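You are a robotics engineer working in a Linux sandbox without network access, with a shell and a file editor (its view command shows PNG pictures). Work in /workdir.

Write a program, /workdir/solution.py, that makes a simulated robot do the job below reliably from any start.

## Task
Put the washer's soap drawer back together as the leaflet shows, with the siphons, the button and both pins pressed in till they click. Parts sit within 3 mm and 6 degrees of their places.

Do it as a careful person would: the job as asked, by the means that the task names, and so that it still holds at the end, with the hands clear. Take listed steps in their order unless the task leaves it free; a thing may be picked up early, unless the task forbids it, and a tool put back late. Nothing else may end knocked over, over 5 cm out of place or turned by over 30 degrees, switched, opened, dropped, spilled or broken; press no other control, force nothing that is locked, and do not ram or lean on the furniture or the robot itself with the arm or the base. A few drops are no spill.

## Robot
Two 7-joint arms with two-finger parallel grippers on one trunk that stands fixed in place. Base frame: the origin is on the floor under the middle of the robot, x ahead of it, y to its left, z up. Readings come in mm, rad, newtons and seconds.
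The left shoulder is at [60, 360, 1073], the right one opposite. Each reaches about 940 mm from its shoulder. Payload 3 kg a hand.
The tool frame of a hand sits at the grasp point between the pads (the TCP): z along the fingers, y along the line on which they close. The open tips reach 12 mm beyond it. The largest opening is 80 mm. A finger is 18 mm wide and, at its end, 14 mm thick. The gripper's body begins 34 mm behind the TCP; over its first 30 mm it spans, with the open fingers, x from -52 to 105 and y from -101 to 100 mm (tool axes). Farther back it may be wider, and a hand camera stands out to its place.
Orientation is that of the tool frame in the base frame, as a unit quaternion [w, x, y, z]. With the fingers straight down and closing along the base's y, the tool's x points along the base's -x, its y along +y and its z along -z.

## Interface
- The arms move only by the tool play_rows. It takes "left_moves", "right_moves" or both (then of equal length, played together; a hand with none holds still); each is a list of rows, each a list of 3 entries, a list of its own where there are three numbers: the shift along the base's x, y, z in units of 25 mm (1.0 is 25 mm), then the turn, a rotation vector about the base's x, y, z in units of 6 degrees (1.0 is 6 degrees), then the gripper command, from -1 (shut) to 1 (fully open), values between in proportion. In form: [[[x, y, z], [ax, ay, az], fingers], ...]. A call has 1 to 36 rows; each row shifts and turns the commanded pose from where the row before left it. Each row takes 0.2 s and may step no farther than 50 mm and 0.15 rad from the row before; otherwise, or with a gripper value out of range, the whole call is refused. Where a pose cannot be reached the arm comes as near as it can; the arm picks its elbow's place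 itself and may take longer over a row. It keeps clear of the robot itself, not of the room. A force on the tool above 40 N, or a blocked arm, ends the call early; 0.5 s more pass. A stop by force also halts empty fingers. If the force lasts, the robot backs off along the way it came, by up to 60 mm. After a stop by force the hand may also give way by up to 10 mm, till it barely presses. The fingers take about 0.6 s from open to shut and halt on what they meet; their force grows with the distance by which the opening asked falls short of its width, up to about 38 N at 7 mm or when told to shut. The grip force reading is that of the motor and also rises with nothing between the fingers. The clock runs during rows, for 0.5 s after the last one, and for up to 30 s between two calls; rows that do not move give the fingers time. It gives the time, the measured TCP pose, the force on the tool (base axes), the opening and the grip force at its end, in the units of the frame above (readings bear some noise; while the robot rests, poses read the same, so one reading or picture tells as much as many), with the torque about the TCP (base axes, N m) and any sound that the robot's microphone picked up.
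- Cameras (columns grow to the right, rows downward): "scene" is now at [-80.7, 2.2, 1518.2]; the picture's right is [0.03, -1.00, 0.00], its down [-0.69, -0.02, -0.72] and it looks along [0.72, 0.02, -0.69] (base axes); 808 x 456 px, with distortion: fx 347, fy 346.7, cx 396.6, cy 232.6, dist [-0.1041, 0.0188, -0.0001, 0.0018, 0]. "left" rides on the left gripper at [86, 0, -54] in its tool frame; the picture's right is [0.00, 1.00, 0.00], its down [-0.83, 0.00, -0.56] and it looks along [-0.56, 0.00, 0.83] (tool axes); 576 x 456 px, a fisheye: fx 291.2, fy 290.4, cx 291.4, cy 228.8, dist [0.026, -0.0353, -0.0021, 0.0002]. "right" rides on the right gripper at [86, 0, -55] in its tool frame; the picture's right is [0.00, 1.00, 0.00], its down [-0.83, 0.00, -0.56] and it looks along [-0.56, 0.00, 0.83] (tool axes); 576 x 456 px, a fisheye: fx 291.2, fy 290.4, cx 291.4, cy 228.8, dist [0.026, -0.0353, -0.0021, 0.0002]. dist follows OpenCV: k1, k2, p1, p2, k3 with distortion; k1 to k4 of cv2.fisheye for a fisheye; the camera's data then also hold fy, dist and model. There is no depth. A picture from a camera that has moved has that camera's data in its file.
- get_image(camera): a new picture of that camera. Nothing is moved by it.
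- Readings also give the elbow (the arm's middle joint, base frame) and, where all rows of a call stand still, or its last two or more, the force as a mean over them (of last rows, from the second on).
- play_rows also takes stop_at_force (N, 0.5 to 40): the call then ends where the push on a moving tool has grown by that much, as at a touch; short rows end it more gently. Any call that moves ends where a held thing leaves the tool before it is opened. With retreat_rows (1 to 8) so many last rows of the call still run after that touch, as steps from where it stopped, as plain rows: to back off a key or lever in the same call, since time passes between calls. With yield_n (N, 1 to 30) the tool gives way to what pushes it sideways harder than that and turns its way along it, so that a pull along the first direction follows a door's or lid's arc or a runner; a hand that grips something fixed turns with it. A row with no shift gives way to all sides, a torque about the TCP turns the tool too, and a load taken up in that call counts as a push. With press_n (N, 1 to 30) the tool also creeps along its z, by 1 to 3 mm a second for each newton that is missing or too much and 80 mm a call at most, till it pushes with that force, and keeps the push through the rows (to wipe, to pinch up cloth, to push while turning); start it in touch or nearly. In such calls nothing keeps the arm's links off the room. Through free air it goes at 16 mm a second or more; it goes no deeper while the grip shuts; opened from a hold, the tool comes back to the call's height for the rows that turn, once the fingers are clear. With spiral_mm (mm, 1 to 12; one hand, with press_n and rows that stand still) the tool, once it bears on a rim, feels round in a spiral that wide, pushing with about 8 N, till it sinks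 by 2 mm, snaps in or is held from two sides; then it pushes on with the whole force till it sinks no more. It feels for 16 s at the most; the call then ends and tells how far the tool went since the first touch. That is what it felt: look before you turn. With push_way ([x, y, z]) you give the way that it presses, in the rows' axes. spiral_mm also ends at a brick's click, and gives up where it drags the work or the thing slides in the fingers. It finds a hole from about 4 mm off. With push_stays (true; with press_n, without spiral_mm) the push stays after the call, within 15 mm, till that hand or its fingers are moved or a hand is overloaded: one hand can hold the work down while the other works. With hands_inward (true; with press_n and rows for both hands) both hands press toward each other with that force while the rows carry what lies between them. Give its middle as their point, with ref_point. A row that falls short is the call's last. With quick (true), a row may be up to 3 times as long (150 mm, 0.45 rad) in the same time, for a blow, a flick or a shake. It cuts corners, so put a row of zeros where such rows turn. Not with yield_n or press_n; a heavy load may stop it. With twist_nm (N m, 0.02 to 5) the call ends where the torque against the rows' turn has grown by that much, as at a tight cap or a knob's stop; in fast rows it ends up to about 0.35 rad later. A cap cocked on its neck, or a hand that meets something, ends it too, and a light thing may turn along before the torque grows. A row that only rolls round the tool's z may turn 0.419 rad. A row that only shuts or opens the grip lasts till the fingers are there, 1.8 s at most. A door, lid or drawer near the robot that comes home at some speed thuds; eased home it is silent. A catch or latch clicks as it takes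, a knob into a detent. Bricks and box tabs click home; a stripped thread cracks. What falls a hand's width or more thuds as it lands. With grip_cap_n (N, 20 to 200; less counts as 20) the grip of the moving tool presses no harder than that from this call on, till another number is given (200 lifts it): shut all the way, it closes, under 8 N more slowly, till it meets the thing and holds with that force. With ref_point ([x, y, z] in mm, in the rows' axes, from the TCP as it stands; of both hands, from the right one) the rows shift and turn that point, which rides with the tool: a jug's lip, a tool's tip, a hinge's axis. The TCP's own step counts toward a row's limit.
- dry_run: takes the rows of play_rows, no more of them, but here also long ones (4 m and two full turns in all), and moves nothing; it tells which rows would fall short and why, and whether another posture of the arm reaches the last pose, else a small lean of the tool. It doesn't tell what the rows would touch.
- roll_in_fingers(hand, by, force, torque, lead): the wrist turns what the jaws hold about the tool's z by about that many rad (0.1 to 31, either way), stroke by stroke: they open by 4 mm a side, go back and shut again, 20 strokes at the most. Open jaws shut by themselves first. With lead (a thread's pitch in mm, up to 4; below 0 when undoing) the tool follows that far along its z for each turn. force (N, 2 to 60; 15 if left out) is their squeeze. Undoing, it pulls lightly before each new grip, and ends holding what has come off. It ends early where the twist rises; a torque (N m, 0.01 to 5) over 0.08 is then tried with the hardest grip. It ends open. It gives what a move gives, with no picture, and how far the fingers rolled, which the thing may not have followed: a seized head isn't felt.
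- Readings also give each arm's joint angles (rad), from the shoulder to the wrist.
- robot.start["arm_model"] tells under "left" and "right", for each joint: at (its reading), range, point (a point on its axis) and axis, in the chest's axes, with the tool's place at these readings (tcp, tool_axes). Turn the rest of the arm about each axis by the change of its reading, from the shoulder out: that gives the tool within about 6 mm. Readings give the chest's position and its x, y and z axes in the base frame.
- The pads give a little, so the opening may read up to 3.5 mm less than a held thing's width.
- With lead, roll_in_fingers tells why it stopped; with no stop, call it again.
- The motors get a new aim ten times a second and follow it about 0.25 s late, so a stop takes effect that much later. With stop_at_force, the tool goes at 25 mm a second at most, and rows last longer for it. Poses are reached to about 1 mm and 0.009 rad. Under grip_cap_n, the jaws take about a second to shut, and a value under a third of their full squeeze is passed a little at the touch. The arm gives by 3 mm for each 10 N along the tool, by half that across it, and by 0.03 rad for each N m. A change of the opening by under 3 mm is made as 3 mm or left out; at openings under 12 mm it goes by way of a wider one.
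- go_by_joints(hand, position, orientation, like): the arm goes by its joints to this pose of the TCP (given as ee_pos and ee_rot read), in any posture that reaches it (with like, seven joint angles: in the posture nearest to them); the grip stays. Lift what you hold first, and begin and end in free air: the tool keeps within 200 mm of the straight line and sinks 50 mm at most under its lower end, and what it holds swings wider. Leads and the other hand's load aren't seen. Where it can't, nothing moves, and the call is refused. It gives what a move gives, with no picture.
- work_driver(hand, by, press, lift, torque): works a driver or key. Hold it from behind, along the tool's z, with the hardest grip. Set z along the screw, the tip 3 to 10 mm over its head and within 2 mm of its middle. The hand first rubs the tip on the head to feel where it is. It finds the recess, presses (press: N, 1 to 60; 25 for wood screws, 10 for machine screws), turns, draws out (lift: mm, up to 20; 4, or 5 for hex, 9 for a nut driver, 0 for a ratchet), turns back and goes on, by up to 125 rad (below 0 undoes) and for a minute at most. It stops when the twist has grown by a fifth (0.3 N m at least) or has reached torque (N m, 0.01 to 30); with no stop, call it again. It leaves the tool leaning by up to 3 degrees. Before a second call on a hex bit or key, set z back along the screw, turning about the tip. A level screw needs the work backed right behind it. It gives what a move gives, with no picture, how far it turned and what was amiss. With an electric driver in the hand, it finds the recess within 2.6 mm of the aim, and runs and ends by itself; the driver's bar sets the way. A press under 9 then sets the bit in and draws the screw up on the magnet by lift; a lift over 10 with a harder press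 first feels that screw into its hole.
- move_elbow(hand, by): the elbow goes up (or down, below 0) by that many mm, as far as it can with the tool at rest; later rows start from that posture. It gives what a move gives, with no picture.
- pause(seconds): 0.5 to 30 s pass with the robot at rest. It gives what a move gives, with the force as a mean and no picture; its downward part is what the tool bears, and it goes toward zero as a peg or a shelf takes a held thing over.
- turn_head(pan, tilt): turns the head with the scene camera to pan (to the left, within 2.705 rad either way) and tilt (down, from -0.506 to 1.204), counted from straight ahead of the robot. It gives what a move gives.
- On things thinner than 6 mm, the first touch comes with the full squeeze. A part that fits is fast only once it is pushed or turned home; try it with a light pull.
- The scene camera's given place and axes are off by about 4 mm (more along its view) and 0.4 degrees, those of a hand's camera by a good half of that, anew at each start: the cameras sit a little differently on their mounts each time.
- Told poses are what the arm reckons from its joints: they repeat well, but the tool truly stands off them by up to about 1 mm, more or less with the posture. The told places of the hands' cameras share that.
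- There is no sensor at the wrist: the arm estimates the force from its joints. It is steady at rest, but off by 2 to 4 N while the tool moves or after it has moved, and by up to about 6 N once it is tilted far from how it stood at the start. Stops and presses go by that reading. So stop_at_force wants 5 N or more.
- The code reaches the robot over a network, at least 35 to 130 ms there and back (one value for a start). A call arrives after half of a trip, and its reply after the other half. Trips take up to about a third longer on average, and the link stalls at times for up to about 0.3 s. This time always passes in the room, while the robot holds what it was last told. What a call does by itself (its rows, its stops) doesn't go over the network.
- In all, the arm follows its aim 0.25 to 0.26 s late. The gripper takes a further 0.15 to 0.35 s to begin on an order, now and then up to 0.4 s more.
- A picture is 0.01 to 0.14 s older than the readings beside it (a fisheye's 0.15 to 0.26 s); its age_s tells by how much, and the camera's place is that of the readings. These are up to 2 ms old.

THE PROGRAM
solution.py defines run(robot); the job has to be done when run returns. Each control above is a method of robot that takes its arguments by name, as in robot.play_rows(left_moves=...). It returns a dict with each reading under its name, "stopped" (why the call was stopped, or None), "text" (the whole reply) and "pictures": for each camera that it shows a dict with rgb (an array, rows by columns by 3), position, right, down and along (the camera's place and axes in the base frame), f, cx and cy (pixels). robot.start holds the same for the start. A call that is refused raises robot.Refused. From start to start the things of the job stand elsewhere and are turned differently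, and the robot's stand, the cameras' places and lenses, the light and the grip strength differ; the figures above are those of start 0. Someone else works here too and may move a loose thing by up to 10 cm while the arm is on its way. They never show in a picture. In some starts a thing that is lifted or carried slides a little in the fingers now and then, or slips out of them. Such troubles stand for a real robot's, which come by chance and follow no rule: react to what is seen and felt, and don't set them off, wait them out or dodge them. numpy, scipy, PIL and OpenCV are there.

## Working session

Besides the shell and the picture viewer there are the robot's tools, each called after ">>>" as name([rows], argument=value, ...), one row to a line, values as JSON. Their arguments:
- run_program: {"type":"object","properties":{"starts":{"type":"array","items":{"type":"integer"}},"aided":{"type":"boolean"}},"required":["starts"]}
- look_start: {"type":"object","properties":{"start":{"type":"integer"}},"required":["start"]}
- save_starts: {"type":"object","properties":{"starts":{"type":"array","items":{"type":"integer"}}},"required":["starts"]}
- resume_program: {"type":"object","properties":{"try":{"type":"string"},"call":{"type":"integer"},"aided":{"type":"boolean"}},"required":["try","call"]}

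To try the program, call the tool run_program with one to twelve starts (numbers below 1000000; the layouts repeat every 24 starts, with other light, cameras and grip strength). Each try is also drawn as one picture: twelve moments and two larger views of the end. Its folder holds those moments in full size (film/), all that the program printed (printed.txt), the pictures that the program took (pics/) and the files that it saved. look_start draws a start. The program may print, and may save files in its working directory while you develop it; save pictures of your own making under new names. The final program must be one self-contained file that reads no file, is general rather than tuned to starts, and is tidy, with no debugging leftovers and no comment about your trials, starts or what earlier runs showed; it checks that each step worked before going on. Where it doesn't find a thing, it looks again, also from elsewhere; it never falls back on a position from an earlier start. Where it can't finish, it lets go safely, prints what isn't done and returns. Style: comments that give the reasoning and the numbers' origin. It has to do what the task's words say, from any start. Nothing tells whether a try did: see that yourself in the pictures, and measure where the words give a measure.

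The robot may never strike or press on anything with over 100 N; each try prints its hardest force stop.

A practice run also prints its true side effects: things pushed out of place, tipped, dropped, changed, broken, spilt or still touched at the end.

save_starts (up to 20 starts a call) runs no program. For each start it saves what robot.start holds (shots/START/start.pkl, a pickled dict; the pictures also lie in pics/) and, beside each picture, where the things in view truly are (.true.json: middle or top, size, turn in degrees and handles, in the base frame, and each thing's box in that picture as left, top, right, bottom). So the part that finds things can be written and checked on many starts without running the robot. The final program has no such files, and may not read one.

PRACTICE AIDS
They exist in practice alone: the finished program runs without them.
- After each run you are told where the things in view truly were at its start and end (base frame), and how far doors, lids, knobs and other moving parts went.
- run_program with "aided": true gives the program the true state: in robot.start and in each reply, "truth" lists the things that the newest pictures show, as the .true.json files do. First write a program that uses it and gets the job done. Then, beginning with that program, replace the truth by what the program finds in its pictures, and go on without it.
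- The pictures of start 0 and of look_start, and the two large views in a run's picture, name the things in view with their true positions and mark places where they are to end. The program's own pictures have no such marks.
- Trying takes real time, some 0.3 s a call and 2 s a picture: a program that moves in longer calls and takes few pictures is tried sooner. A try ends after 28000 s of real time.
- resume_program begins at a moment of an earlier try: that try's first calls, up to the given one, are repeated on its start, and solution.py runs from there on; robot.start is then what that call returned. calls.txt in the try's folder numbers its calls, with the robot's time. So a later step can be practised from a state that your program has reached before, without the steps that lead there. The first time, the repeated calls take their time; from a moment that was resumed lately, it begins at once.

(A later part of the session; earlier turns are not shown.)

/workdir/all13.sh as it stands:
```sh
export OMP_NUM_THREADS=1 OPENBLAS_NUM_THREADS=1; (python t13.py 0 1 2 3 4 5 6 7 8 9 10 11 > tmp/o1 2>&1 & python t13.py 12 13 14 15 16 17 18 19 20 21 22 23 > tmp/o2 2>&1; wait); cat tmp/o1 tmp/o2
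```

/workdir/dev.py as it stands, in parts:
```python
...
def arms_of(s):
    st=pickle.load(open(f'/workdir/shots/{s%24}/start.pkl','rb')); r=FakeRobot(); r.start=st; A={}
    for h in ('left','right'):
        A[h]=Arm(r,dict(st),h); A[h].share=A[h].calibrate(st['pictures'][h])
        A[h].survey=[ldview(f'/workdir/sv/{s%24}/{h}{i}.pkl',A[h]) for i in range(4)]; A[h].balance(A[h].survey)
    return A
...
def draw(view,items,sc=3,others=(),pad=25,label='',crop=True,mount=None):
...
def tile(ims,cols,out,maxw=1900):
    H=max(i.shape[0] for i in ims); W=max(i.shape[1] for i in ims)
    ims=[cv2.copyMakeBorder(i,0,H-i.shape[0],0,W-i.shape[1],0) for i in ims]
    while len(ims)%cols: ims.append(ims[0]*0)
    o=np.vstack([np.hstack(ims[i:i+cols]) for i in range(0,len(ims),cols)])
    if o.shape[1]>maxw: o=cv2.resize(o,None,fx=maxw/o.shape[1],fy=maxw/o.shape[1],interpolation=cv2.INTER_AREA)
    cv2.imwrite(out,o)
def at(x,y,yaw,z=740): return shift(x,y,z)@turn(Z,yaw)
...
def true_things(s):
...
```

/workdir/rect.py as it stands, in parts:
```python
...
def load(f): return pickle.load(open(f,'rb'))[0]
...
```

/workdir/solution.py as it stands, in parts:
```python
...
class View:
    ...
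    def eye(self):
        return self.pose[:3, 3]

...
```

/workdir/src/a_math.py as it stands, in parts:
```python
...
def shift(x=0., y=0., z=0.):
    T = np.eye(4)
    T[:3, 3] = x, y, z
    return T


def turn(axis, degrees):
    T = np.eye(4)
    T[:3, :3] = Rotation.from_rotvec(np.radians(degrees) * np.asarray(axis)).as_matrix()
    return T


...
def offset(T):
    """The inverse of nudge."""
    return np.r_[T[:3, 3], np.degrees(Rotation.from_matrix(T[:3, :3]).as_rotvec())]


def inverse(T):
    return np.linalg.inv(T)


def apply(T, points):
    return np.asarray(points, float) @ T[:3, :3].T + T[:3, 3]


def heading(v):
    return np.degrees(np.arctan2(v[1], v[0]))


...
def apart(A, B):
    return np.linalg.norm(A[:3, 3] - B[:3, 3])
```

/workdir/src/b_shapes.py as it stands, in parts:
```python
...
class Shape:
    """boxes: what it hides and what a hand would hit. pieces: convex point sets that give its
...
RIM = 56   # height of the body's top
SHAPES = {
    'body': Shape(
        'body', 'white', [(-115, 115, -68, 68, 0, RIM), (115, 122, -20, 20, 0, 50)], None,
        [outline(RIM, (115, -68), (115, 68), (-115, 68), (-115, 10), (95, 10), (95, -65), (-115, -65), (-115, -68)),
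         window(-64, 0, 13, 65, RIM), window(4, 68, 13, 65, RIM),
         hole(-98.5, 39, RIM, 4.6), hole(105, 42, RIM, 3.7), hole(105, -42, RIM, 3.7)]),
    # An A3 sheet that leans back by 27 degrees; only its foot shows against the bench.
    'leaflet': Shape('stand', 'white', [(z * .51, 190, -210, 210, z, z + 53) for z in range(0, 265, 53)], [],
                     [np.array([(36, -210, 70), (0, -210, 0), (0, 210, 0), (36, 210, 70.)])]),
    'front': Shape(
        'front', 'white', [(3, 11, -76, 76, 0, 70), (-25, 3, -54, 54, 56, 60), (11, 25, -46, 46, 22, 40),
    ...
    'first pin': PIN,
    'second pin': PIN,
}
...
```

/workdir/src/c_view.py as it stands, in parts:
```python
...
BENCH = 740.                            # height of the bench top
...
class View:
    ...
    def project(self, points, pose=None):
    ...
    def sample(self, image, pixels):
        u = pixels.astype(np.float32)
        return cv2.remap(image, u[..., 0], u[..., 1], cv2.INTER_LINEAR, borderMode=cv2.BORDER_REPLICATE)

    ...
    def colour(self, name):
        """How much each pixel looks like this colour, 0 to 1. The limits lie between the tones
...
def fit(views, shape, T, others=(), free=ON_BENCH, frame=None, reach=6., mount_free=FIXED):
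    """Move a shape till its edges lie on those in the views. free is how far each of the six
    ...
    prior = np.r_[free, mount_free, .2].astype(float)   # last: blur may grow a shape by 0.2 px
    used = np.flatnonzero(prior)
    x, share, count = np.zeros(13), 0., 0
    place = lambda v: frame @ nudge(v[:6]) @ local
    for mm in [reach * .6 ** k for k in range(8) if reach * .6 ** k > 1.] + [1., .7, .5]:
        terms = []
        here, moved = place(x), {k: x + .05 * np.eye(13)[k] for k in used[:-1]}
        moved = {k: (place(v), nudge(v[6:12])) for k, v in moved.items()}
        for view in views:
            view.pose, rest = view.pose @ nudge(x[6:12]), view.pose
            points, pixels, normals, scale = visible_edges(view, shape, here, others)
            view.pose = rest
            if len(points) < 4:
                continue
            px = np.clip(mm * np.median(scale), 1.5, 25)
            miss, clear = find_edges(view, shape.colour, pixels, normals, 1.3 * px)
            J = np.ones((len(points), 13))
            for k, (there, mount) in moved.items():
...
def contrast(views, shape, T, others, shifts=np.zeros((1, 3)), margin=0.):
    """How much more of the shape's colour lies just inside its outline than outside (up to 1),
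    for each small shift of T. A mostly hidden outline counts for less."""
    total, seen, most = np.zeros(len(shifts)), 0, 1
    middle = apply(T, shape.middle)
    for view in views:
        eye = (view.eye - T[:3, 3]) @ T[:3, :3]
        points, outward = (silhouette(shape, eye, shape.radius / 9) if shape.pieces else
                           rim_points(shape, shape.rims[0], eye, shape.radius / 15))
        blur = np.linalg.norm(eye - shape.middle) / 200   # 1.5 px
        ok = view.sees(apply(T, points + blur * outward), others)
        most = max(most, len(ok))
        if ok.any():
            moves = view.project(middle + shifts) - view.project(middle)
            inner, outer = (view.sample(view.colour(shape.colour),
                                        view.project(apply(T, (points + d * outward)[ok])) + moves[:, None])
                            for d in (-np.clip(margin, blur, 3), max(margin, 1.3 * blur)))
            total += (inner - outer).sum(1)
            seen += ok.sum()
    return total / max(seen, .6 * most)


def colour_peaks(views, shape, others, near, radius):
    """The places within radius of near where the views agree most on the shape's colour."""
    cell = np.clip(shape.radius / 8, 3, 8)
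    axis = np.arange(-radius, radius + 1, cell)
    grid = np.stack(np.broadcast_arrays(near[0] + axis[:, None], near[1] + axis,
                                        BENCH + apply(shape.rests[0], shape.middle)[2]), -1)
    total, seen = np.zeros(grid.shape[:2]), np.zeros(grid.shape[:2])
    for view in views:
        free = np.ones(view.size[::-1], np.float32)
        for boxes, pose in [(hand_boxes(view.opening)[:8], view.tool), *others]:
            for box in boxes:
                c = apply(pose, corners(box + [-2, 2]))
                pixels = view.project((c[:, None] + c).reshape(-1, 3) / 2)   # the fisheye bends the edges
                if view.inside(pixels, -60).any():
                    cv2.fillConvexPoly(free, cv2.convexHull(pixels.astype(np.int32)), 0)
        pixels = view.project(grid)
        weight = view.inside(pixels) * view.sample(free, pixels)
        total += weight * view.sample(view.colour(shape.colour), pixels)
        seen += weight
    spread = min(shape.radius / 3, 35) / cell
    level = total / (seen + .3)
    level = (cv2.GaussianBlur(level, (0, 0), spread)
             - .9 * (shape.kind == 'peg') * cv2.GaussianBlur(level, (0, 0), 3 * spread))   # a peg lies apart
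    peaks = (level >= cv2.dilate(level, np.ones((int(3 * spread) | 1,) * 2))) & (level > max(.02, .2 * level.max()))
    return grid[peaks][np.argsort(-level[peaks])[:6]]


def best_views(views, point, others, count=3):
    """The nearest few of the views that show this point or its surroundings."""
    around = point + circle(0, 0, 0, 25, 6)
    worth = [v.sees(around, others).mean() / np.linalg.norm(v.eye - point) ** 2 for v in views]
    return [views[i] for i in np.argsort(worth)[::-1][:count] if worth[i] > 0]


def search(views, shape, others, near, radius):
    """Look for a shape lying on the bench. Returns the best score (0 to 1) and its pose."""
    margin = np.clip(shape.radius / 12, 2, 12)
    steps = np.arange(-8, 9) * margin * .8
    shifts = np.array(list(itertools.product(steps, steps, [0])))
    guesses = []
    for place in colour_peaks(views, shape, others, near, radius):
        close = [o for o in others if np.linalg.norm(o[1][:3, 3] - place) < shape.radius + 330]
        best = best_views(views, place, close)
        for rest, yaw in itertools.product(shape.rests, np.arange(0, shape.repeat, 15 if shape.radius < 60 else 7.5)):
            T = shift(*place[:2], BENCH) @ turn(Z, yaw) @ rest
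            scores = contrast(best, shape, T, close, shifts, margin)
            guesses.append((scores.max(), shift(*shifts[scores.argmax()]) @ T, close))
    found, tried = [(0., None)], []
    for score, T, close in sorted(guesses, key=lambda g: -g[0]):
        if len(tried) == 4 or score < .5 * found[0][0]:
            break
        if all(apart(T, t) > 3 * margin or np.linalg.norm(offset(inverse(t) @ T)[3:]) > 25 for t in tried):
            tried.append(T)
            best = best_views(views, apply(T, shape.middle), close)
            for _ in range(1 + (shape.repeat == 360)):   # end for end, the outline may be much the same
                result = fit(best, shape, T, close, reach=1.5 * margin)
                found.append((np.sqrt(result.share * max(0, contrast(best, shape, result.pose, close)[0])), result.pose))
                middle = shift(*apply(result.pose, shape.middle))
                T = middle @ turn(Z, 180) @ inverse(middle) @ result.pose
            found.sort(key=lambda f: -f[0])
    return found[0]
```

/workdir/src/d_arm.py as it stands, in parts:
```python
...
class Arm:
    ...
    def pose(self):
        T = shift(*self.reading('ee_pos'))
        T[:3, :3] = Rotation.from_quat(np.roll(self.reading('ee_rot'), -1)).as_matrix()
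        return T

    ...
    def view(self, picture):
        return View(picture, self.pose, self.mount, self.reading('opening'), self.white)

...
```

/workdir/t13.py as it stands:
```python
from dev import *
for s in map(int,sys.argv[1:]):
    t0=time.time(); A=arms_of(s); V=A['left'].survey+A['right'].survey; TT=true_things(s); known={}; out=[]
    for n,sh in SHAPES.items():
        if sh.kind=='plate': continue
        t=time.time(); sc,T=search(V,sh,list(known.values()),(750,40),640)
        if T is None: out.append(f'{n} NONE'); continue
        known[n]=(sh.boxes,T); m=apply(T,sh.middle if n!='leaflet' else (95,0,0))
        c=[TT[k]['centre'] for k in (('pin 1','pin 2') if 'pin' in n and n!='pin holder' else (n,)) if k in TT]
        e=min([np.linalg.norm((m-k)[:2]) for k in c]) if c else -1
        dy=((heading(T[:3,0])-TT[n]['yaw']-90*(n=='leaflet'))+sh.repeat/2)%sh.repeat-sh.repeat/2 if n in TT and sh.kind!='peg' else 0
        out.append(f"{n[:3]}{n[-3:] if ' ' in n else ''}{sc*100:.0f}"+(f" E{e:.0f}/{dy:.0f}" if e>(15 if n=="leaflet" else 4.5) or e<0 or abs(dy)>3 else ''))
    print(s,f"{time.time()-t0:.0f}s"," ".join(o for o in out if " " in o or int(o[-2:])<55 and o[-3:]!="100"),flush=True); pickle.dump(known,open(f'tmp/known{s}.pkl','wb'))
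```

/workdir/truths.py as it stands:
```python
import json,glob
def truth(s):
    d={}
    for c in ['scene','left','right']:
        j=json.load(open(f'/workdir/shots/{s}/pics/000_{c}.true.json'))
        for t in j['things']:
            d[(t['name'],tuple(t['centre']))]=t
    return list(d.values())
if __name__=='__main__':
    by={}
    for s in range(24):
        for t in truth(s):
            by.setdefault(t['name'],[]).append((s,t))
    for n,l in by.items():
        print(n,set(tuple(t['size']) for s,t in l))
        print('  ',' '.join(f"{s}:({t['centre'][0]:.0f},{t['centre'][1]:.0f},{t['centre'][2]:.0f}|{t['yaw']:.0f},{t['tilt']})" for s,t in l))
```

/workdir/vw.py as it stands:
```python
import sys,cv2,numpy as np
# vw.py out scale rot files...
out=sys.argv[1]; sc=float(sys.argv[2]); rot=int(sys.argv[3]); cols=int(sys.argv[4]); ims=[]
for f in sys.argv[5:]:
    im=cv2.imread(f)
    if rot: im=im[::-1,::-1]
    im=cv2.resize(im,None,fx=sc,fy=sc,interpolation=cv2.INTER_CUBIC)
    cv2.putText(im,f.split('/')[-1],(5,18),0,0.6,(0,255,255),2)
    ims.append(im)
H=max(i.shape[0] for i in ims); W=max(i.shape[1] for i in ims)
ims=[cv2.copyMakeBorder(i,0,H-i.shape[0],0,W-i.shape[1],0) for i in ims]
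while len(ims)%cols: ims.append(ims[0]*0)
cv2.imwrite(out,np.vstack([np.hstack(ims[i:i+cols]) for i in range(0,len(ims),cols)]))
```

View /workdir/tmp/a.png

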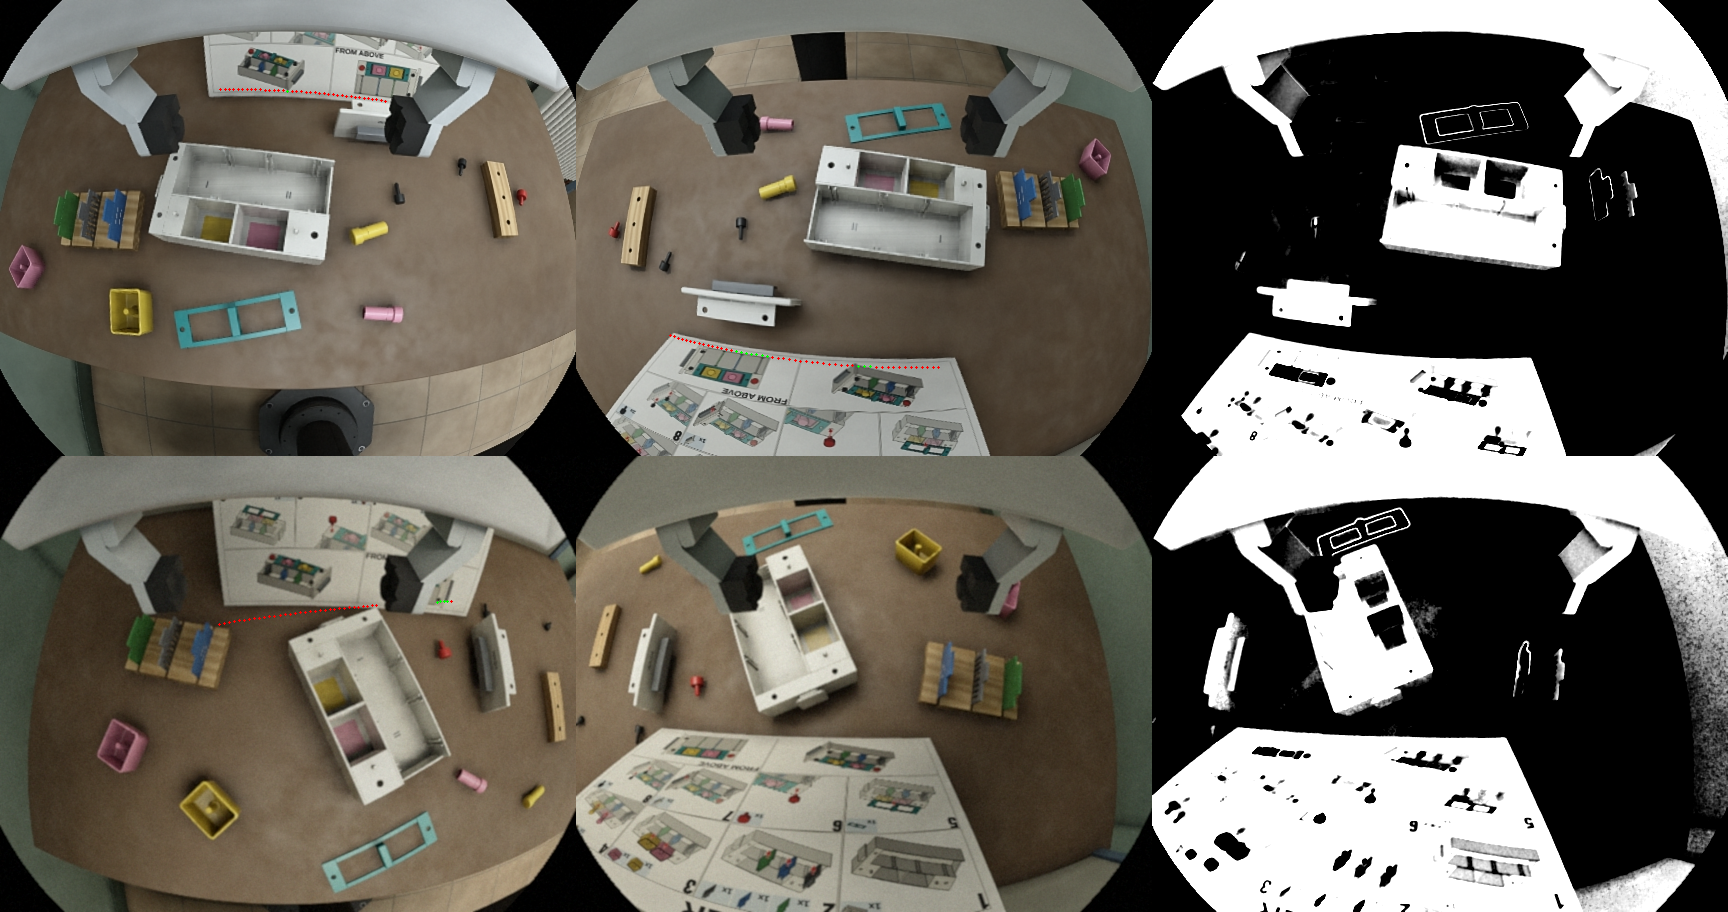

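```bash
cd /workdir; python - <<'E'
p='src/b_shapes.py'; s=open(p).read()
i=s.index("    # An A3 sheet"); j=s.index("    'front': Shape(")
s=s[:i]+s[j:]
s=s.replace("""SHAPES = {
""","""SHAPES = {
    # An A3 sheet that leans back by 27 degrees; only its foot shows against the bench.
    'leaflet': Shape('stand', 'white', [(0, 60, -210, 210, 0, 297)], [],
                     [np.array([(0, 210, 100), (0, 210, 0), (0, -210, 0), (0, -210, 100.)])], [turn(Y, 27)]),
""")
open(p,'w').write(s)
p='t13.py'; s=open(p).read()
s=s.replace("(95,0,0)","(85,0,43)")
open(p,'w').write(s)
E
bash all13.sh
```

```text
0 11s 
1 11s sofcup53 E3/4
2 10s 
3 10s draock54
4 10s 
5 10s 
6 9s fro68 E430/92 firpin50
7 10s 
8 11s 
9 11s fro54 secpin45
10 10s 
11 10s 
12 11s bod52 secpin47 E1110/0
13 11s 
14 10s 
15 10s 
16 10s 
17 10s but54 secpin54
18 9s 
19 10s lea58 E58/0
20 12s lea46 E694/-87 draock52 secpin53
21 11s 
22 10s 
23 8s 
```

```bash
cd /workdir; cat > t14.py <<'E'
from dev import *
ims=[]
for s,n in ((6,'front'),(12,'second pin'),(19,'leaflet'),(20,'leaflet')):
    A=arms_of(s); V=A['left'].survey+A['right'].survey; TT=true_things(s); K=pickle.load(open(f'tmp/known{s}.pkl','rb')); sh=SHAPES[n]
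    T=K[n][1]; O=[K[k] for k in list(K)[:list(K).index(n)]]
    print(s,n,apply(T,sh.middle),heading(T[:3,0]),[ (k,t['centre'],t['yaw']) for k,t in TT.items() if n[-3:] in k]); print(colour_peaks(V,sh,O,(750,40),640)[:,:2].tolist())
    for v in best_views(V,apply(T,sh.middle),O)[:2]: ims.append(draw(v,[(sh,T)],1,O,crop=False))
tile(ims,4,'tmp/a.png')
E
python t14.py
```

```text
6 front [1021.41 -430.71  775.05] -179.89736142804762 [('front', [655.0, -206.0, 775.0], 88.0)]
[[654.0, -216.0], [1014.0, -416.0], [390.0, 680.0], [494.0, 680.0], [902.0, -184.0], [1022.0, 432.0]]
12 second pin [1059.26  672.54  748.53] 8.640312250403749 [('pin 1', [572.0, -376.0, 748.0], -80.0), ('pin 2', [543.0, -310.0, 748.0], -149.0), ('pin holder', [780.0, -350.0, 752.0], -90.0)]
[[539.0, -306.0], [1046.0, 678.0], [248.0, 441.0], [287.0, 618.0], [977.0, 678.0], [938.0, 678.0]]
19 leaflet [962.33  41.36 784.77] 4.28051879795267 [('leaflet', [1039.0, -11.0, 873.0], -86.0)]
[[806.0, 88.0], [974.0, 128.0], [966.0, 8.0], [990.0, -160.0], [638.0, -160.0], [414.0, 680.0]]
20 leaflet [ 963.7  -601.89  784.37] -89.89972401117585 [('leaflet', [968.0, 20.0, 873.0], -93.0)]
[[678.0, 64.0], [926.0, 24.0], [934.0, -136.0], [590.0, -144.0], [918.0, -600.0], [382.0, -552.0]]
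```

View /workdir/tmp/a.png

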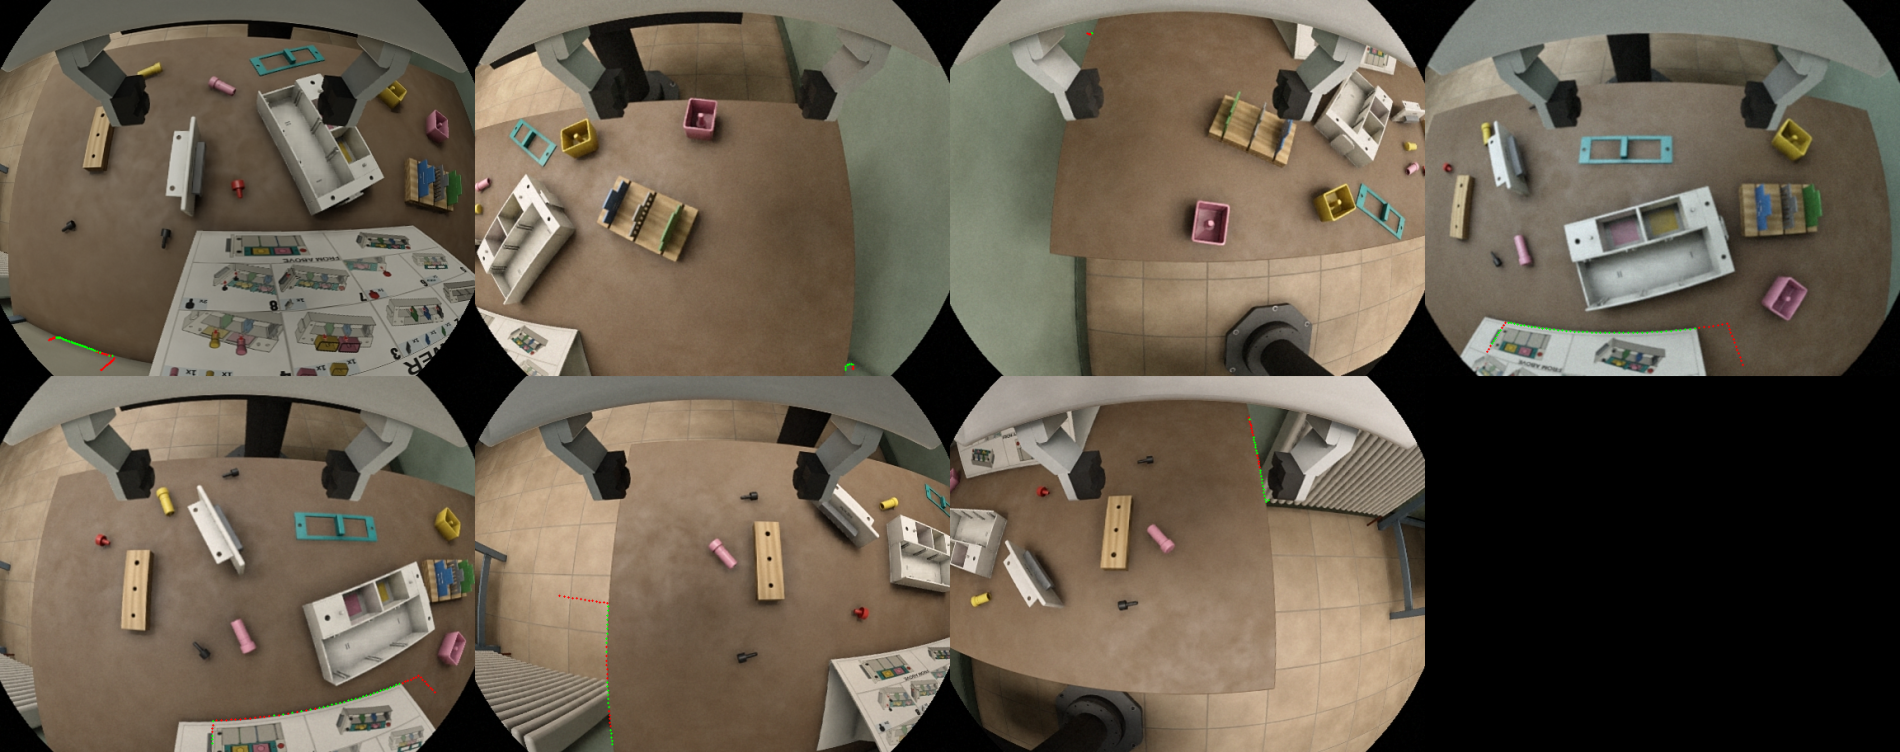

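```bash
cd /workdir; python - <<'E'
p='src/c_view.py'; s=open(p).read()
s=s.replace("    return total / max(seen, .6 * most)\n","    return total / max(seen, .6 * most * len(views), 1)\n")
i=s.index("def search(")
s=s[:i]+'''def search(views, shape, others, near, radius):
    """Look for a shape lying on the bench. Returns the best score (0 to 1) and its pose."""
    margin = np.clip(shape.radius / 12, 2, 12)
    steps = np.arange(-8, 9) * margin * .8
    shifts = np.array(list(itertools.product(steps, steps, [0])))
    yaws = np.arange(0, shape.repeat, np.clip(900 / shape.radius, 4, 15))

    def centred(best, T, close):
        scores = contrast(best, shape, T, close, shifts, margin)
        return scores.max(), shift(*shifts[scores.argmax()]) @ T

    guesses = []
    for place in colour_peaks(views, shape, others, near, radius):
        close = [o for o in others if np.linalg.norm(o[1][:3, 3] - place) < shape.radius + 330]
        best, kept = best_views(views, place, close), []
        for score, T in sorted((centred(best, shift(*place[:2], BENCH) @ turn(Z, yaw) @ rest, close)
                                for rest in shape.rests for yaw in yaws), key=lambda g: -g[0]):
            if len(kept) < 2 and all(25 < np.linalg.norm(offset(inverse(t) @ T)[3:]) < 155 for t in kept):
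                kept.append(T)
                guesses.append((score, T, close))
    found = 0., None
    for score, T, close in sorted(guesses, key=lambda g: -g[0])[:6]:
        if score <= .6 * found[0]:
            break
        best = best_views(views, apply(T, shape.middle), close)
        for _ in range(1 + (shape.repeat == 360)):   # end for end, the outline may be much the same
            result = fit(best, shape, T, close, reach=1.5 * margin)
            T = centred(best, result.pose, close)[1]
            if apart(T, result.pose) > margin:
                result = max(result, fit(best, shape, T, close, reach=margin), key=lambda f: f.share)
            score = np.sqrt(result.share * max(0, contrast(best, shape, result.pose, close)[0]))
            found = max(found, (score, result.pose), key=lambda f: f[0])
            middle = shift(*apply(result.pose, shape.middle))
            T = middle @ turn(Z, 180) @ inverse(middle) @ result.pose
    return found


'''
open(p,'w').write(s)
E
bash all13.sh
```

```text
0 7s 
1 7s sofcup53
2 6s 
3 7s draock54
4 7s sofcup57 E1/4
5 6s 
6 6s fro59 E420/-88 firpin53
7 6s 
8 6s 
9 7s fro54 secpin46
10 7s lea52 E76/0
11 6s 
12 7s bod52 secpin53
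13 6s 
14 6s 
15 7s 
16 7s 
17 7s but54 secpin54
18 6s 
19 6s 
20 7s draock51 secpin53
21 6s 
22 7s 
23 6s 
```

```bash
cd /workdir; cat > t14.py <<'E'
from dev import *
ims=[]
for s,n in ((6,'front'),(9,'front'),(10,'leaflet')):
    A=arms_of(s); V=A['left'].survey+A['right'].survey; TT=true_things(s); K=pickle.load(open(f'tmp/known{s}.pkl','rb')); sh=SHAPES[n]
    O=[K[k] for k in list(K)[:list(K).index(n)]]; t=TT[n]; T=at(*t['centre'][:2],t['yaw']+90*(n=='leaflet'))@(shift(-95)@turn(Y,27) if n=='leaflet' else np.eye(4))
    B=best_views(V,apply(T,sh.middle),O); f=fit(B,sh,T,O,reach=8)
    print(s,n,f.share,contrast(B,sh,f.pose,O),offset(inverse(T)@f.pose),apply(T,sh.middle)); print(colour_peaks(V,sh,O,(750,40),640)[:,:2].tolist())
    for v in B: ims.append(draw(v,[(sh,f.pose)],3 if n=='front' else 1,O))
tile(ims,3,'tmp/a.png')
E
python t14.py
```

```text
6 front 0.6126482213438735 [0.53] [-0.18 -1.56  0.08  0.    0.   -0.66] [ 655. -206.  775.]
[[654.0, -216.0], [1014.0, -416.0], [390.0, 680.0], [494.0, 680.0], [902.0, -184.0], [1022.0, 432.0]]
9 front 0.5659340659340659 [0.51] [-3.17 -0.37 -0.04  0.    0.   -0.5 ] [ 547. -460.  775.]
[[542.0, -480.0], [454.0, 680.0], [382.0, 680.0], [558.0, 680.0], [350.0, -600.0], [358.0, -488.0]]
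10 leaflet 0.735 [0.81] [-1.28  1.05 -0.59 -0.1  -0.    0.19] [ 966.74 -138.52  784.55]
[[766.0, 56.0], [974.0, -136.0], [486.0, 680.0], [958.0, 16.0], [966.0, -296.0], [830.0, -216.0]]
```

View /workdir/tmp/a.png

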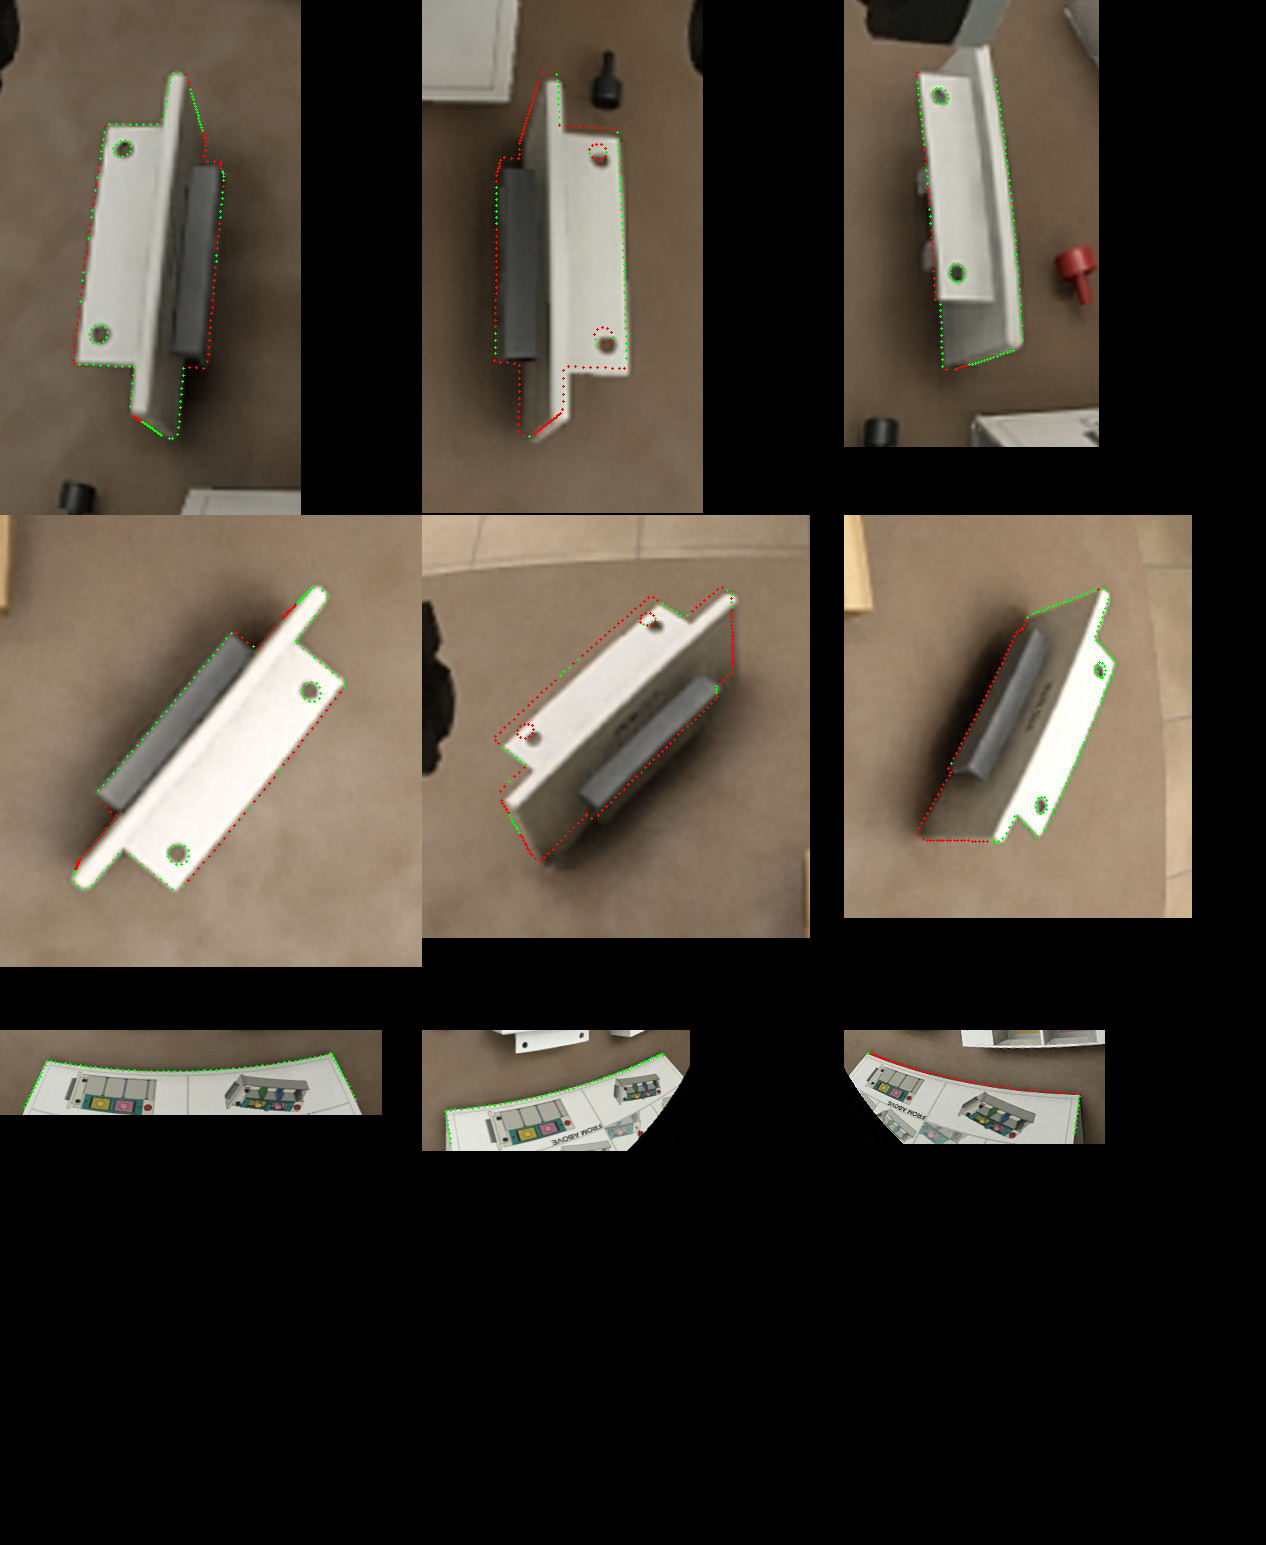

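```bash
cd /workdir; python - <<'E'
p='src/c_view.py'; s=open(p).read()
s=s.replace("""    return grid[peaks][np.argsort""","""    if shape.kind != 'stand':   # what has to be picked up lies within the arms' 940 mm
        peaks &= np.hypot(grid[..., 0] - 60, np.abs(grid[..., 1]) - 360) < 930
    return grid[peaks][np.argsort""")
open(p,'w').write(s)
E
cat > t14.py <<'E'
from dev import *
s=10;n='leaflet'
A=arms_of(s); V=A['left'].survey+A['right'].survey; sh=SHAPES[n]
import dev
f0=dev.fit
def fit2(*a,**k):
    r=f0(*a,**k); print(apply(a[2],sh.middle),heading(a[2][:3,0]),'->',apply(r.pose,sh.middle),heading(r.pose[:3,0]),r.share,contrast(a[0],sh,r.pose,[]),len(a[0])); return r
dev.fit=fit2
print(search(V,sh,[],(750,40),640)[0])
E
python t14.py
```

```text
[ 926.   -145.6   784.55] 179.27428813487472 -> [ 934.22 -146.41  784.53] -178.66511582977486 0.22705314009661837 [0.02] 3
[ 857.42 -117.61  784.53] -178.66511582977486 -> [ 847.02 -114.8   784.54] -179.37849751120265 0.30357142857142855 [0.25] 3
[ 847.02 -114.8   784.54] 0.6215024887973245 -> [ 842.24 -134.86  784.58] 6.669926021767213 0.3094170403587444 [0.02] 3
[823.04 -77.26 784.58] 6.669926021767213 -> [836.03 -79.82 784.53] 6.832988572296165 0.38565022421524664 [0.06] 3
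[967.6  -60.8  784.55] -1.4514237302505495 -> [962.7  -63.28 784.5 ] 2.1895138665049827 0.5 [0.54] 3
[962.7  -63.28 784.5 ] -177.81048613349503 -> [964.22 -62.83 784.5 ] -175.6426652262117 0.16049382716049382 [0.04] 3
[ 954.62 -110.83  784.5 ] -175.6426652262117 -> [ 959.14 -110.52  784.49] -174.5857263054508 0.20261437908496732 [0.11] 3
[ 975.6  -257.6   784.55] 4.169169491508716 -> [ 970.14 -258.14  784.45] 2.234732611764711 0.4574468085106383 [0.52] 3
[ 970.14 -229.34  784.45] 2.234732611764711 -> [ 969.34 -238.08  784.39] 2.1904333282477837 0.45549738219895286 [0.53] 3
[ 970.14 -258.14  784.45] -177.7652673882353 -> [ 972.26 -249.3   784.44] -174.5964441250134 0.36363636363636365 [0.14] 3
[833.2    8.   784.55] -176.55654237361657 -> [847.15  19.33 784.69] -173.8377763298791 0.45454545454545453 [0.38] 3
[847.15  19.33 784.69] 6.162223670120887 -> [835.03  34.88 784.57] -0.3119524803958032 0.1188118811881188 [-0.05] 3
[758.23 -41.92 784.57] -0.3119524803958032 -> [749.5  -69.64 784.52] 0.21402660246892333 0.23376623376623376 [0.13] 3
[ 839.6  -187.2   784.55] 179.27428813487472 -> [ 848.71 -168.77  784.57] 179.27674442244063 0.2549019607843137 [0.26] 3
[ 848.71 -168.77  784.57] -0.7232555775593729 -> [ 852.23 -172.57  784.27] -0.7564789723252214 0.25728155339805825 [0.1] 3
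[ 852.23 -230.17  784.27] -0.7564789723252214 -> [ 855.   -238.54  783.85] 1.0240732572389464 0.31 [0.08] 3
[919.6   44.8  784.55] -76.49647457740738 -> [920.89  50.97 784.6 ] -69.87058445798468 0.21686746987951808 [0.17] 3
[920.89  50.97 784.6 ] 110.12941554201532 -> [925.08  37.58 784.63] 102.4876574343888 0.18181818181818182 [0.05] 3
[925.08 -29.62 784.63] 102.4876574343888 -> [936.07 -39.16 784.63] 96.27623087042093 0.48936170212765956 [0.05] 3
0.5176798381912354
```

```bash
cd /workdir; python - <<'E'
p='src/b_shapes.py'; s=open(p).read()
s=s.replace("""    # An A3 sheet that leans back by 27 degrees; only its foot shows against the bench.
""","""    # An A3 sheet that leans back and faces the robot; only its foot shows against the bench.
""")
s=s.replace("""(0, -210, 100.)])], [turn(Y, 27)]),""","""(0, -210, 100.)])],
                     [turn(Z, -40) @ turn(Y, 27)], repeat=80),""")
open(p,'w').write(s)
E
bash all13.sh | awk 'NF>2'; python vw.py tmp/a.png 1.05 1 3 runs/005_start15/front{0,1,2,3,4,5}.png
```

```text
0 5s lea49 E56/-0
1 5s sofcup53
3 5s draock54
4 5s sofcup57 E1/4
9 5s fro54 secpin46
12 5s bod52 secpin53
17 5s but54 secpin54
20 5s draock51 secpin53
```

View /workdir/tmp/a.png

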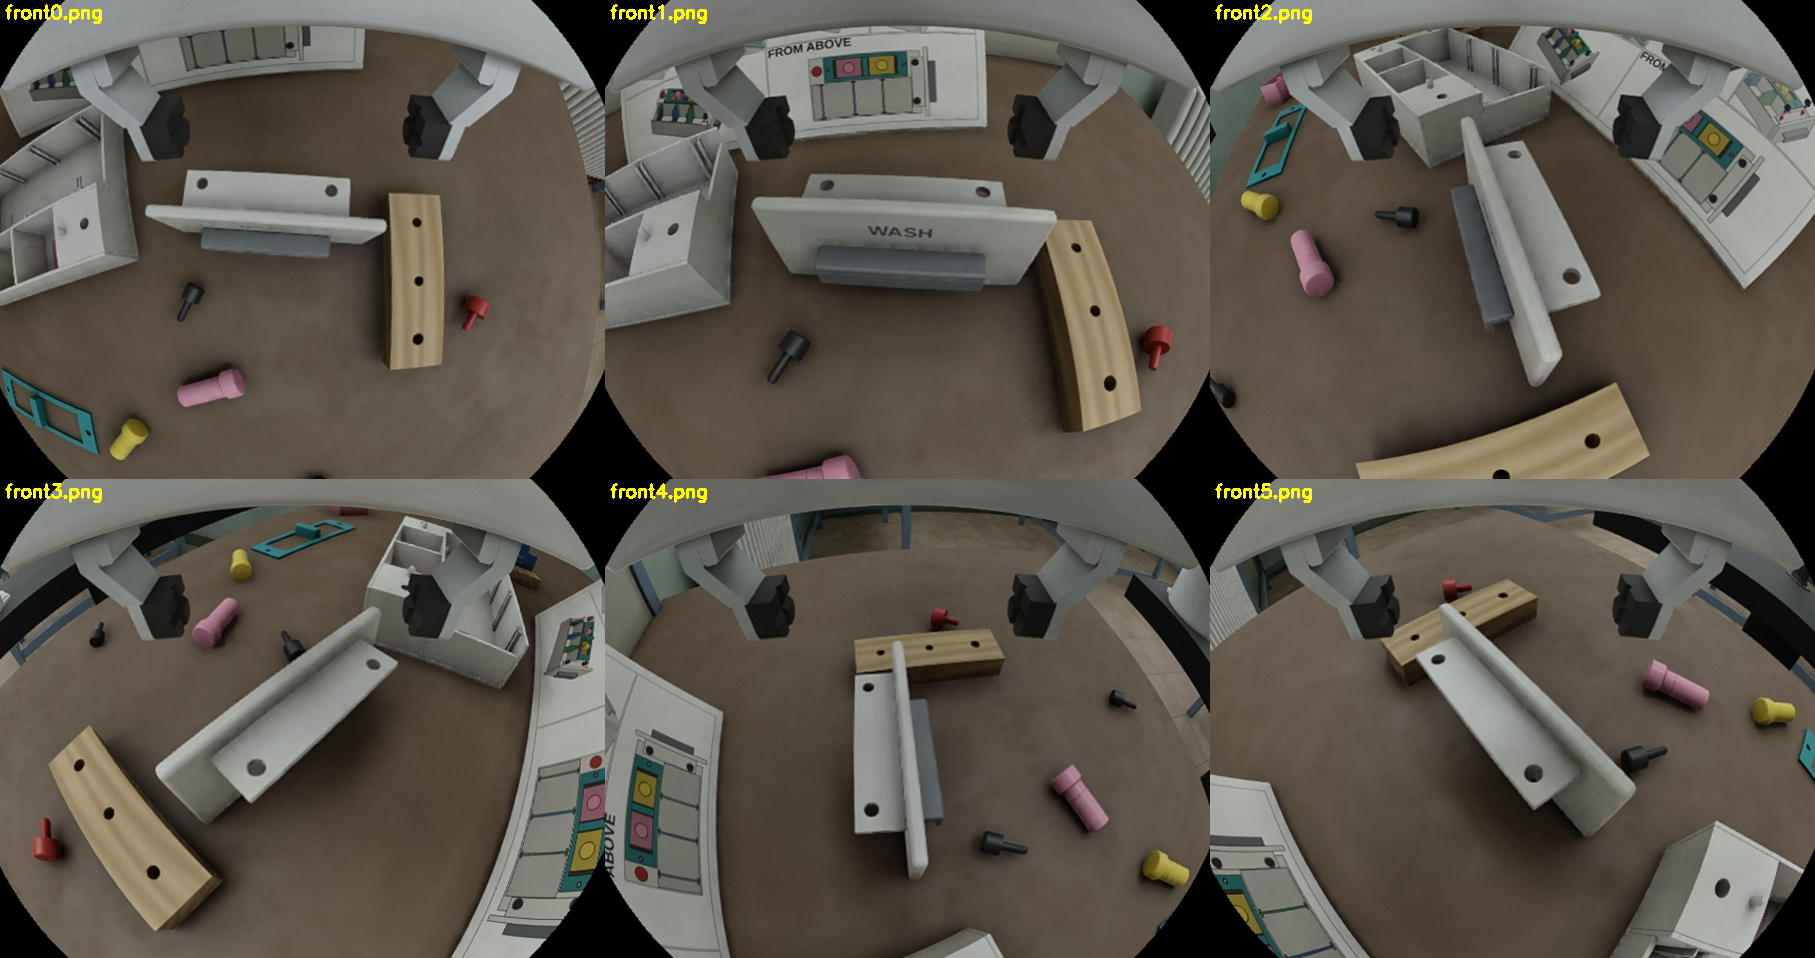

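```bash
cd /workdir; cat > t14.py <<'E'
from dev import *
s=0;n='leaflet'
A=arms_of(s); V=A['left'].survey+A['right'].survey; sh=SHAPES[n]; print(true_things(s)[n]['centre'],colour_peaks(V,sh,[],(750,40),640)[:,:2].tolist())
import dev
f0=dev.fit
def fit2(*a,**k):
    r=f0(*a,**k); print(apply(a[2],sh.middle),round(heading(a[2][:3,0])),'->',apply(r.pose,sh.middle),round(heading(r.pose[:3,0])),round(r.share,2),contrast(a[0],sh,r.pose,[]),len(a[0])); return r
dev.fit=fit2
sc,T=search(V,sh,[],(750,40),640)
tile([draw(v,[(sh,T)],1,crop=False) for v in best_views(V,apply(T,sh.middle),[])],3,'tmp/a.png')
E
python t14.py
```

```text
[1057.0, 57.0, 873.0] [[758.0, 40.0], [462.0, 680.0], [974.0, 176.0], [982.0, 112.0], [990.0, -104.0], [462.0, 496.0]]
[982.   102.4  784.55] 6 -> [982.43 104.06 784.53] 7 0.54 [0.44] 3
[999.6  -36.8  784.55] 10 -> [992.1  -28.79 784.69] 6 0.45 [0.43] 3
[974.   166.4  784.55] 6 -> [969.46 177.05 784.9 ] 6 0.46 [0.41] 3
[979.06 148.25 784.9 ] 6 -> [972.14 150.2  785.19] 6 0.48 [0.44] 3
[729.2   68.8  784.55] -11 -> [722.52  53.96 784.67] -13 0.17 [0.11] 3
[741.72 101.96 784.67] -13 -> [740.77 111.81 785.22] -15 0.22 [0.16] 3
```

View /workdir/tmp/a.png

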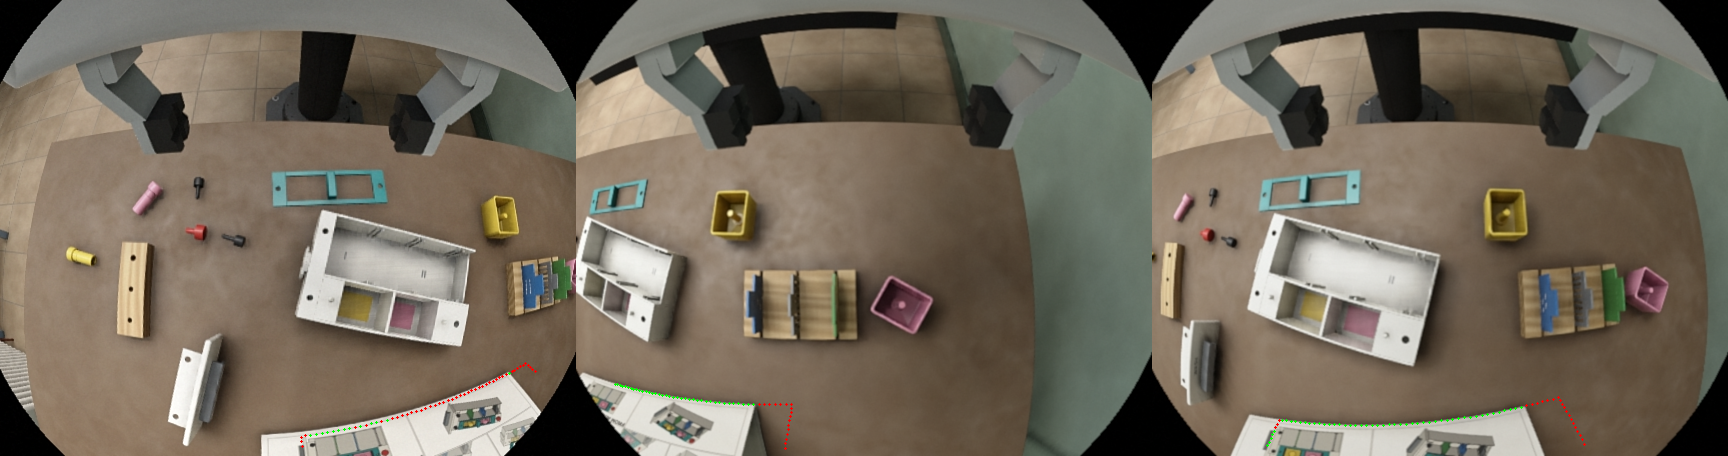

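```bash
cd /workdir; python - <<'E'
p='src/c_view.py'; s=open(p).read()
i=s.index("    middle = apply(T, shape.middle)\n    for view in views:\n        eye"); 
s=s.replace("    middle = apply(T, shape.middle)\n    for view in views:\n        eye","    for view in views:\n        eye")
s=s.replace("""            moves = view.project(middle + shifts) - view.project(middle)
            inner, outer = (view.sample(view.colour(shape.colour),
                                        view.project(apply(T, (points + d * outward)[ok])) + moves[:, None])
                            for d in (-np.clip(margin, blur, 3), max(margin, 1.3 * blur)))
""","""            inner, outer = (view.project(apply(T, (points + d * outward)[ok]))
                            for d in (-np.clip(margin, blur, 3), max(margin, 1.3 * blur)))
            moves = view.project(apply(T, points[ok]) + shifts[:, None]) - view.project(apply(T, points[ok]))
            inner, outer = (view.sample(view.colour(shape.colour), pixels + moves) for pixels in (inner, outer))
""")
open(p,'w').write(s)
E
bash all13.sh | awk 'NF>2'
```

```text
1 6s sofcup53
3 6s draock54
4 6s sofcup57 E1/4
6 5s secpin53
9 6s fro54 secpin46
12 6s bod52 secpin53
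17 6s but54 secpin54
20 6s draock51 secpin54
```

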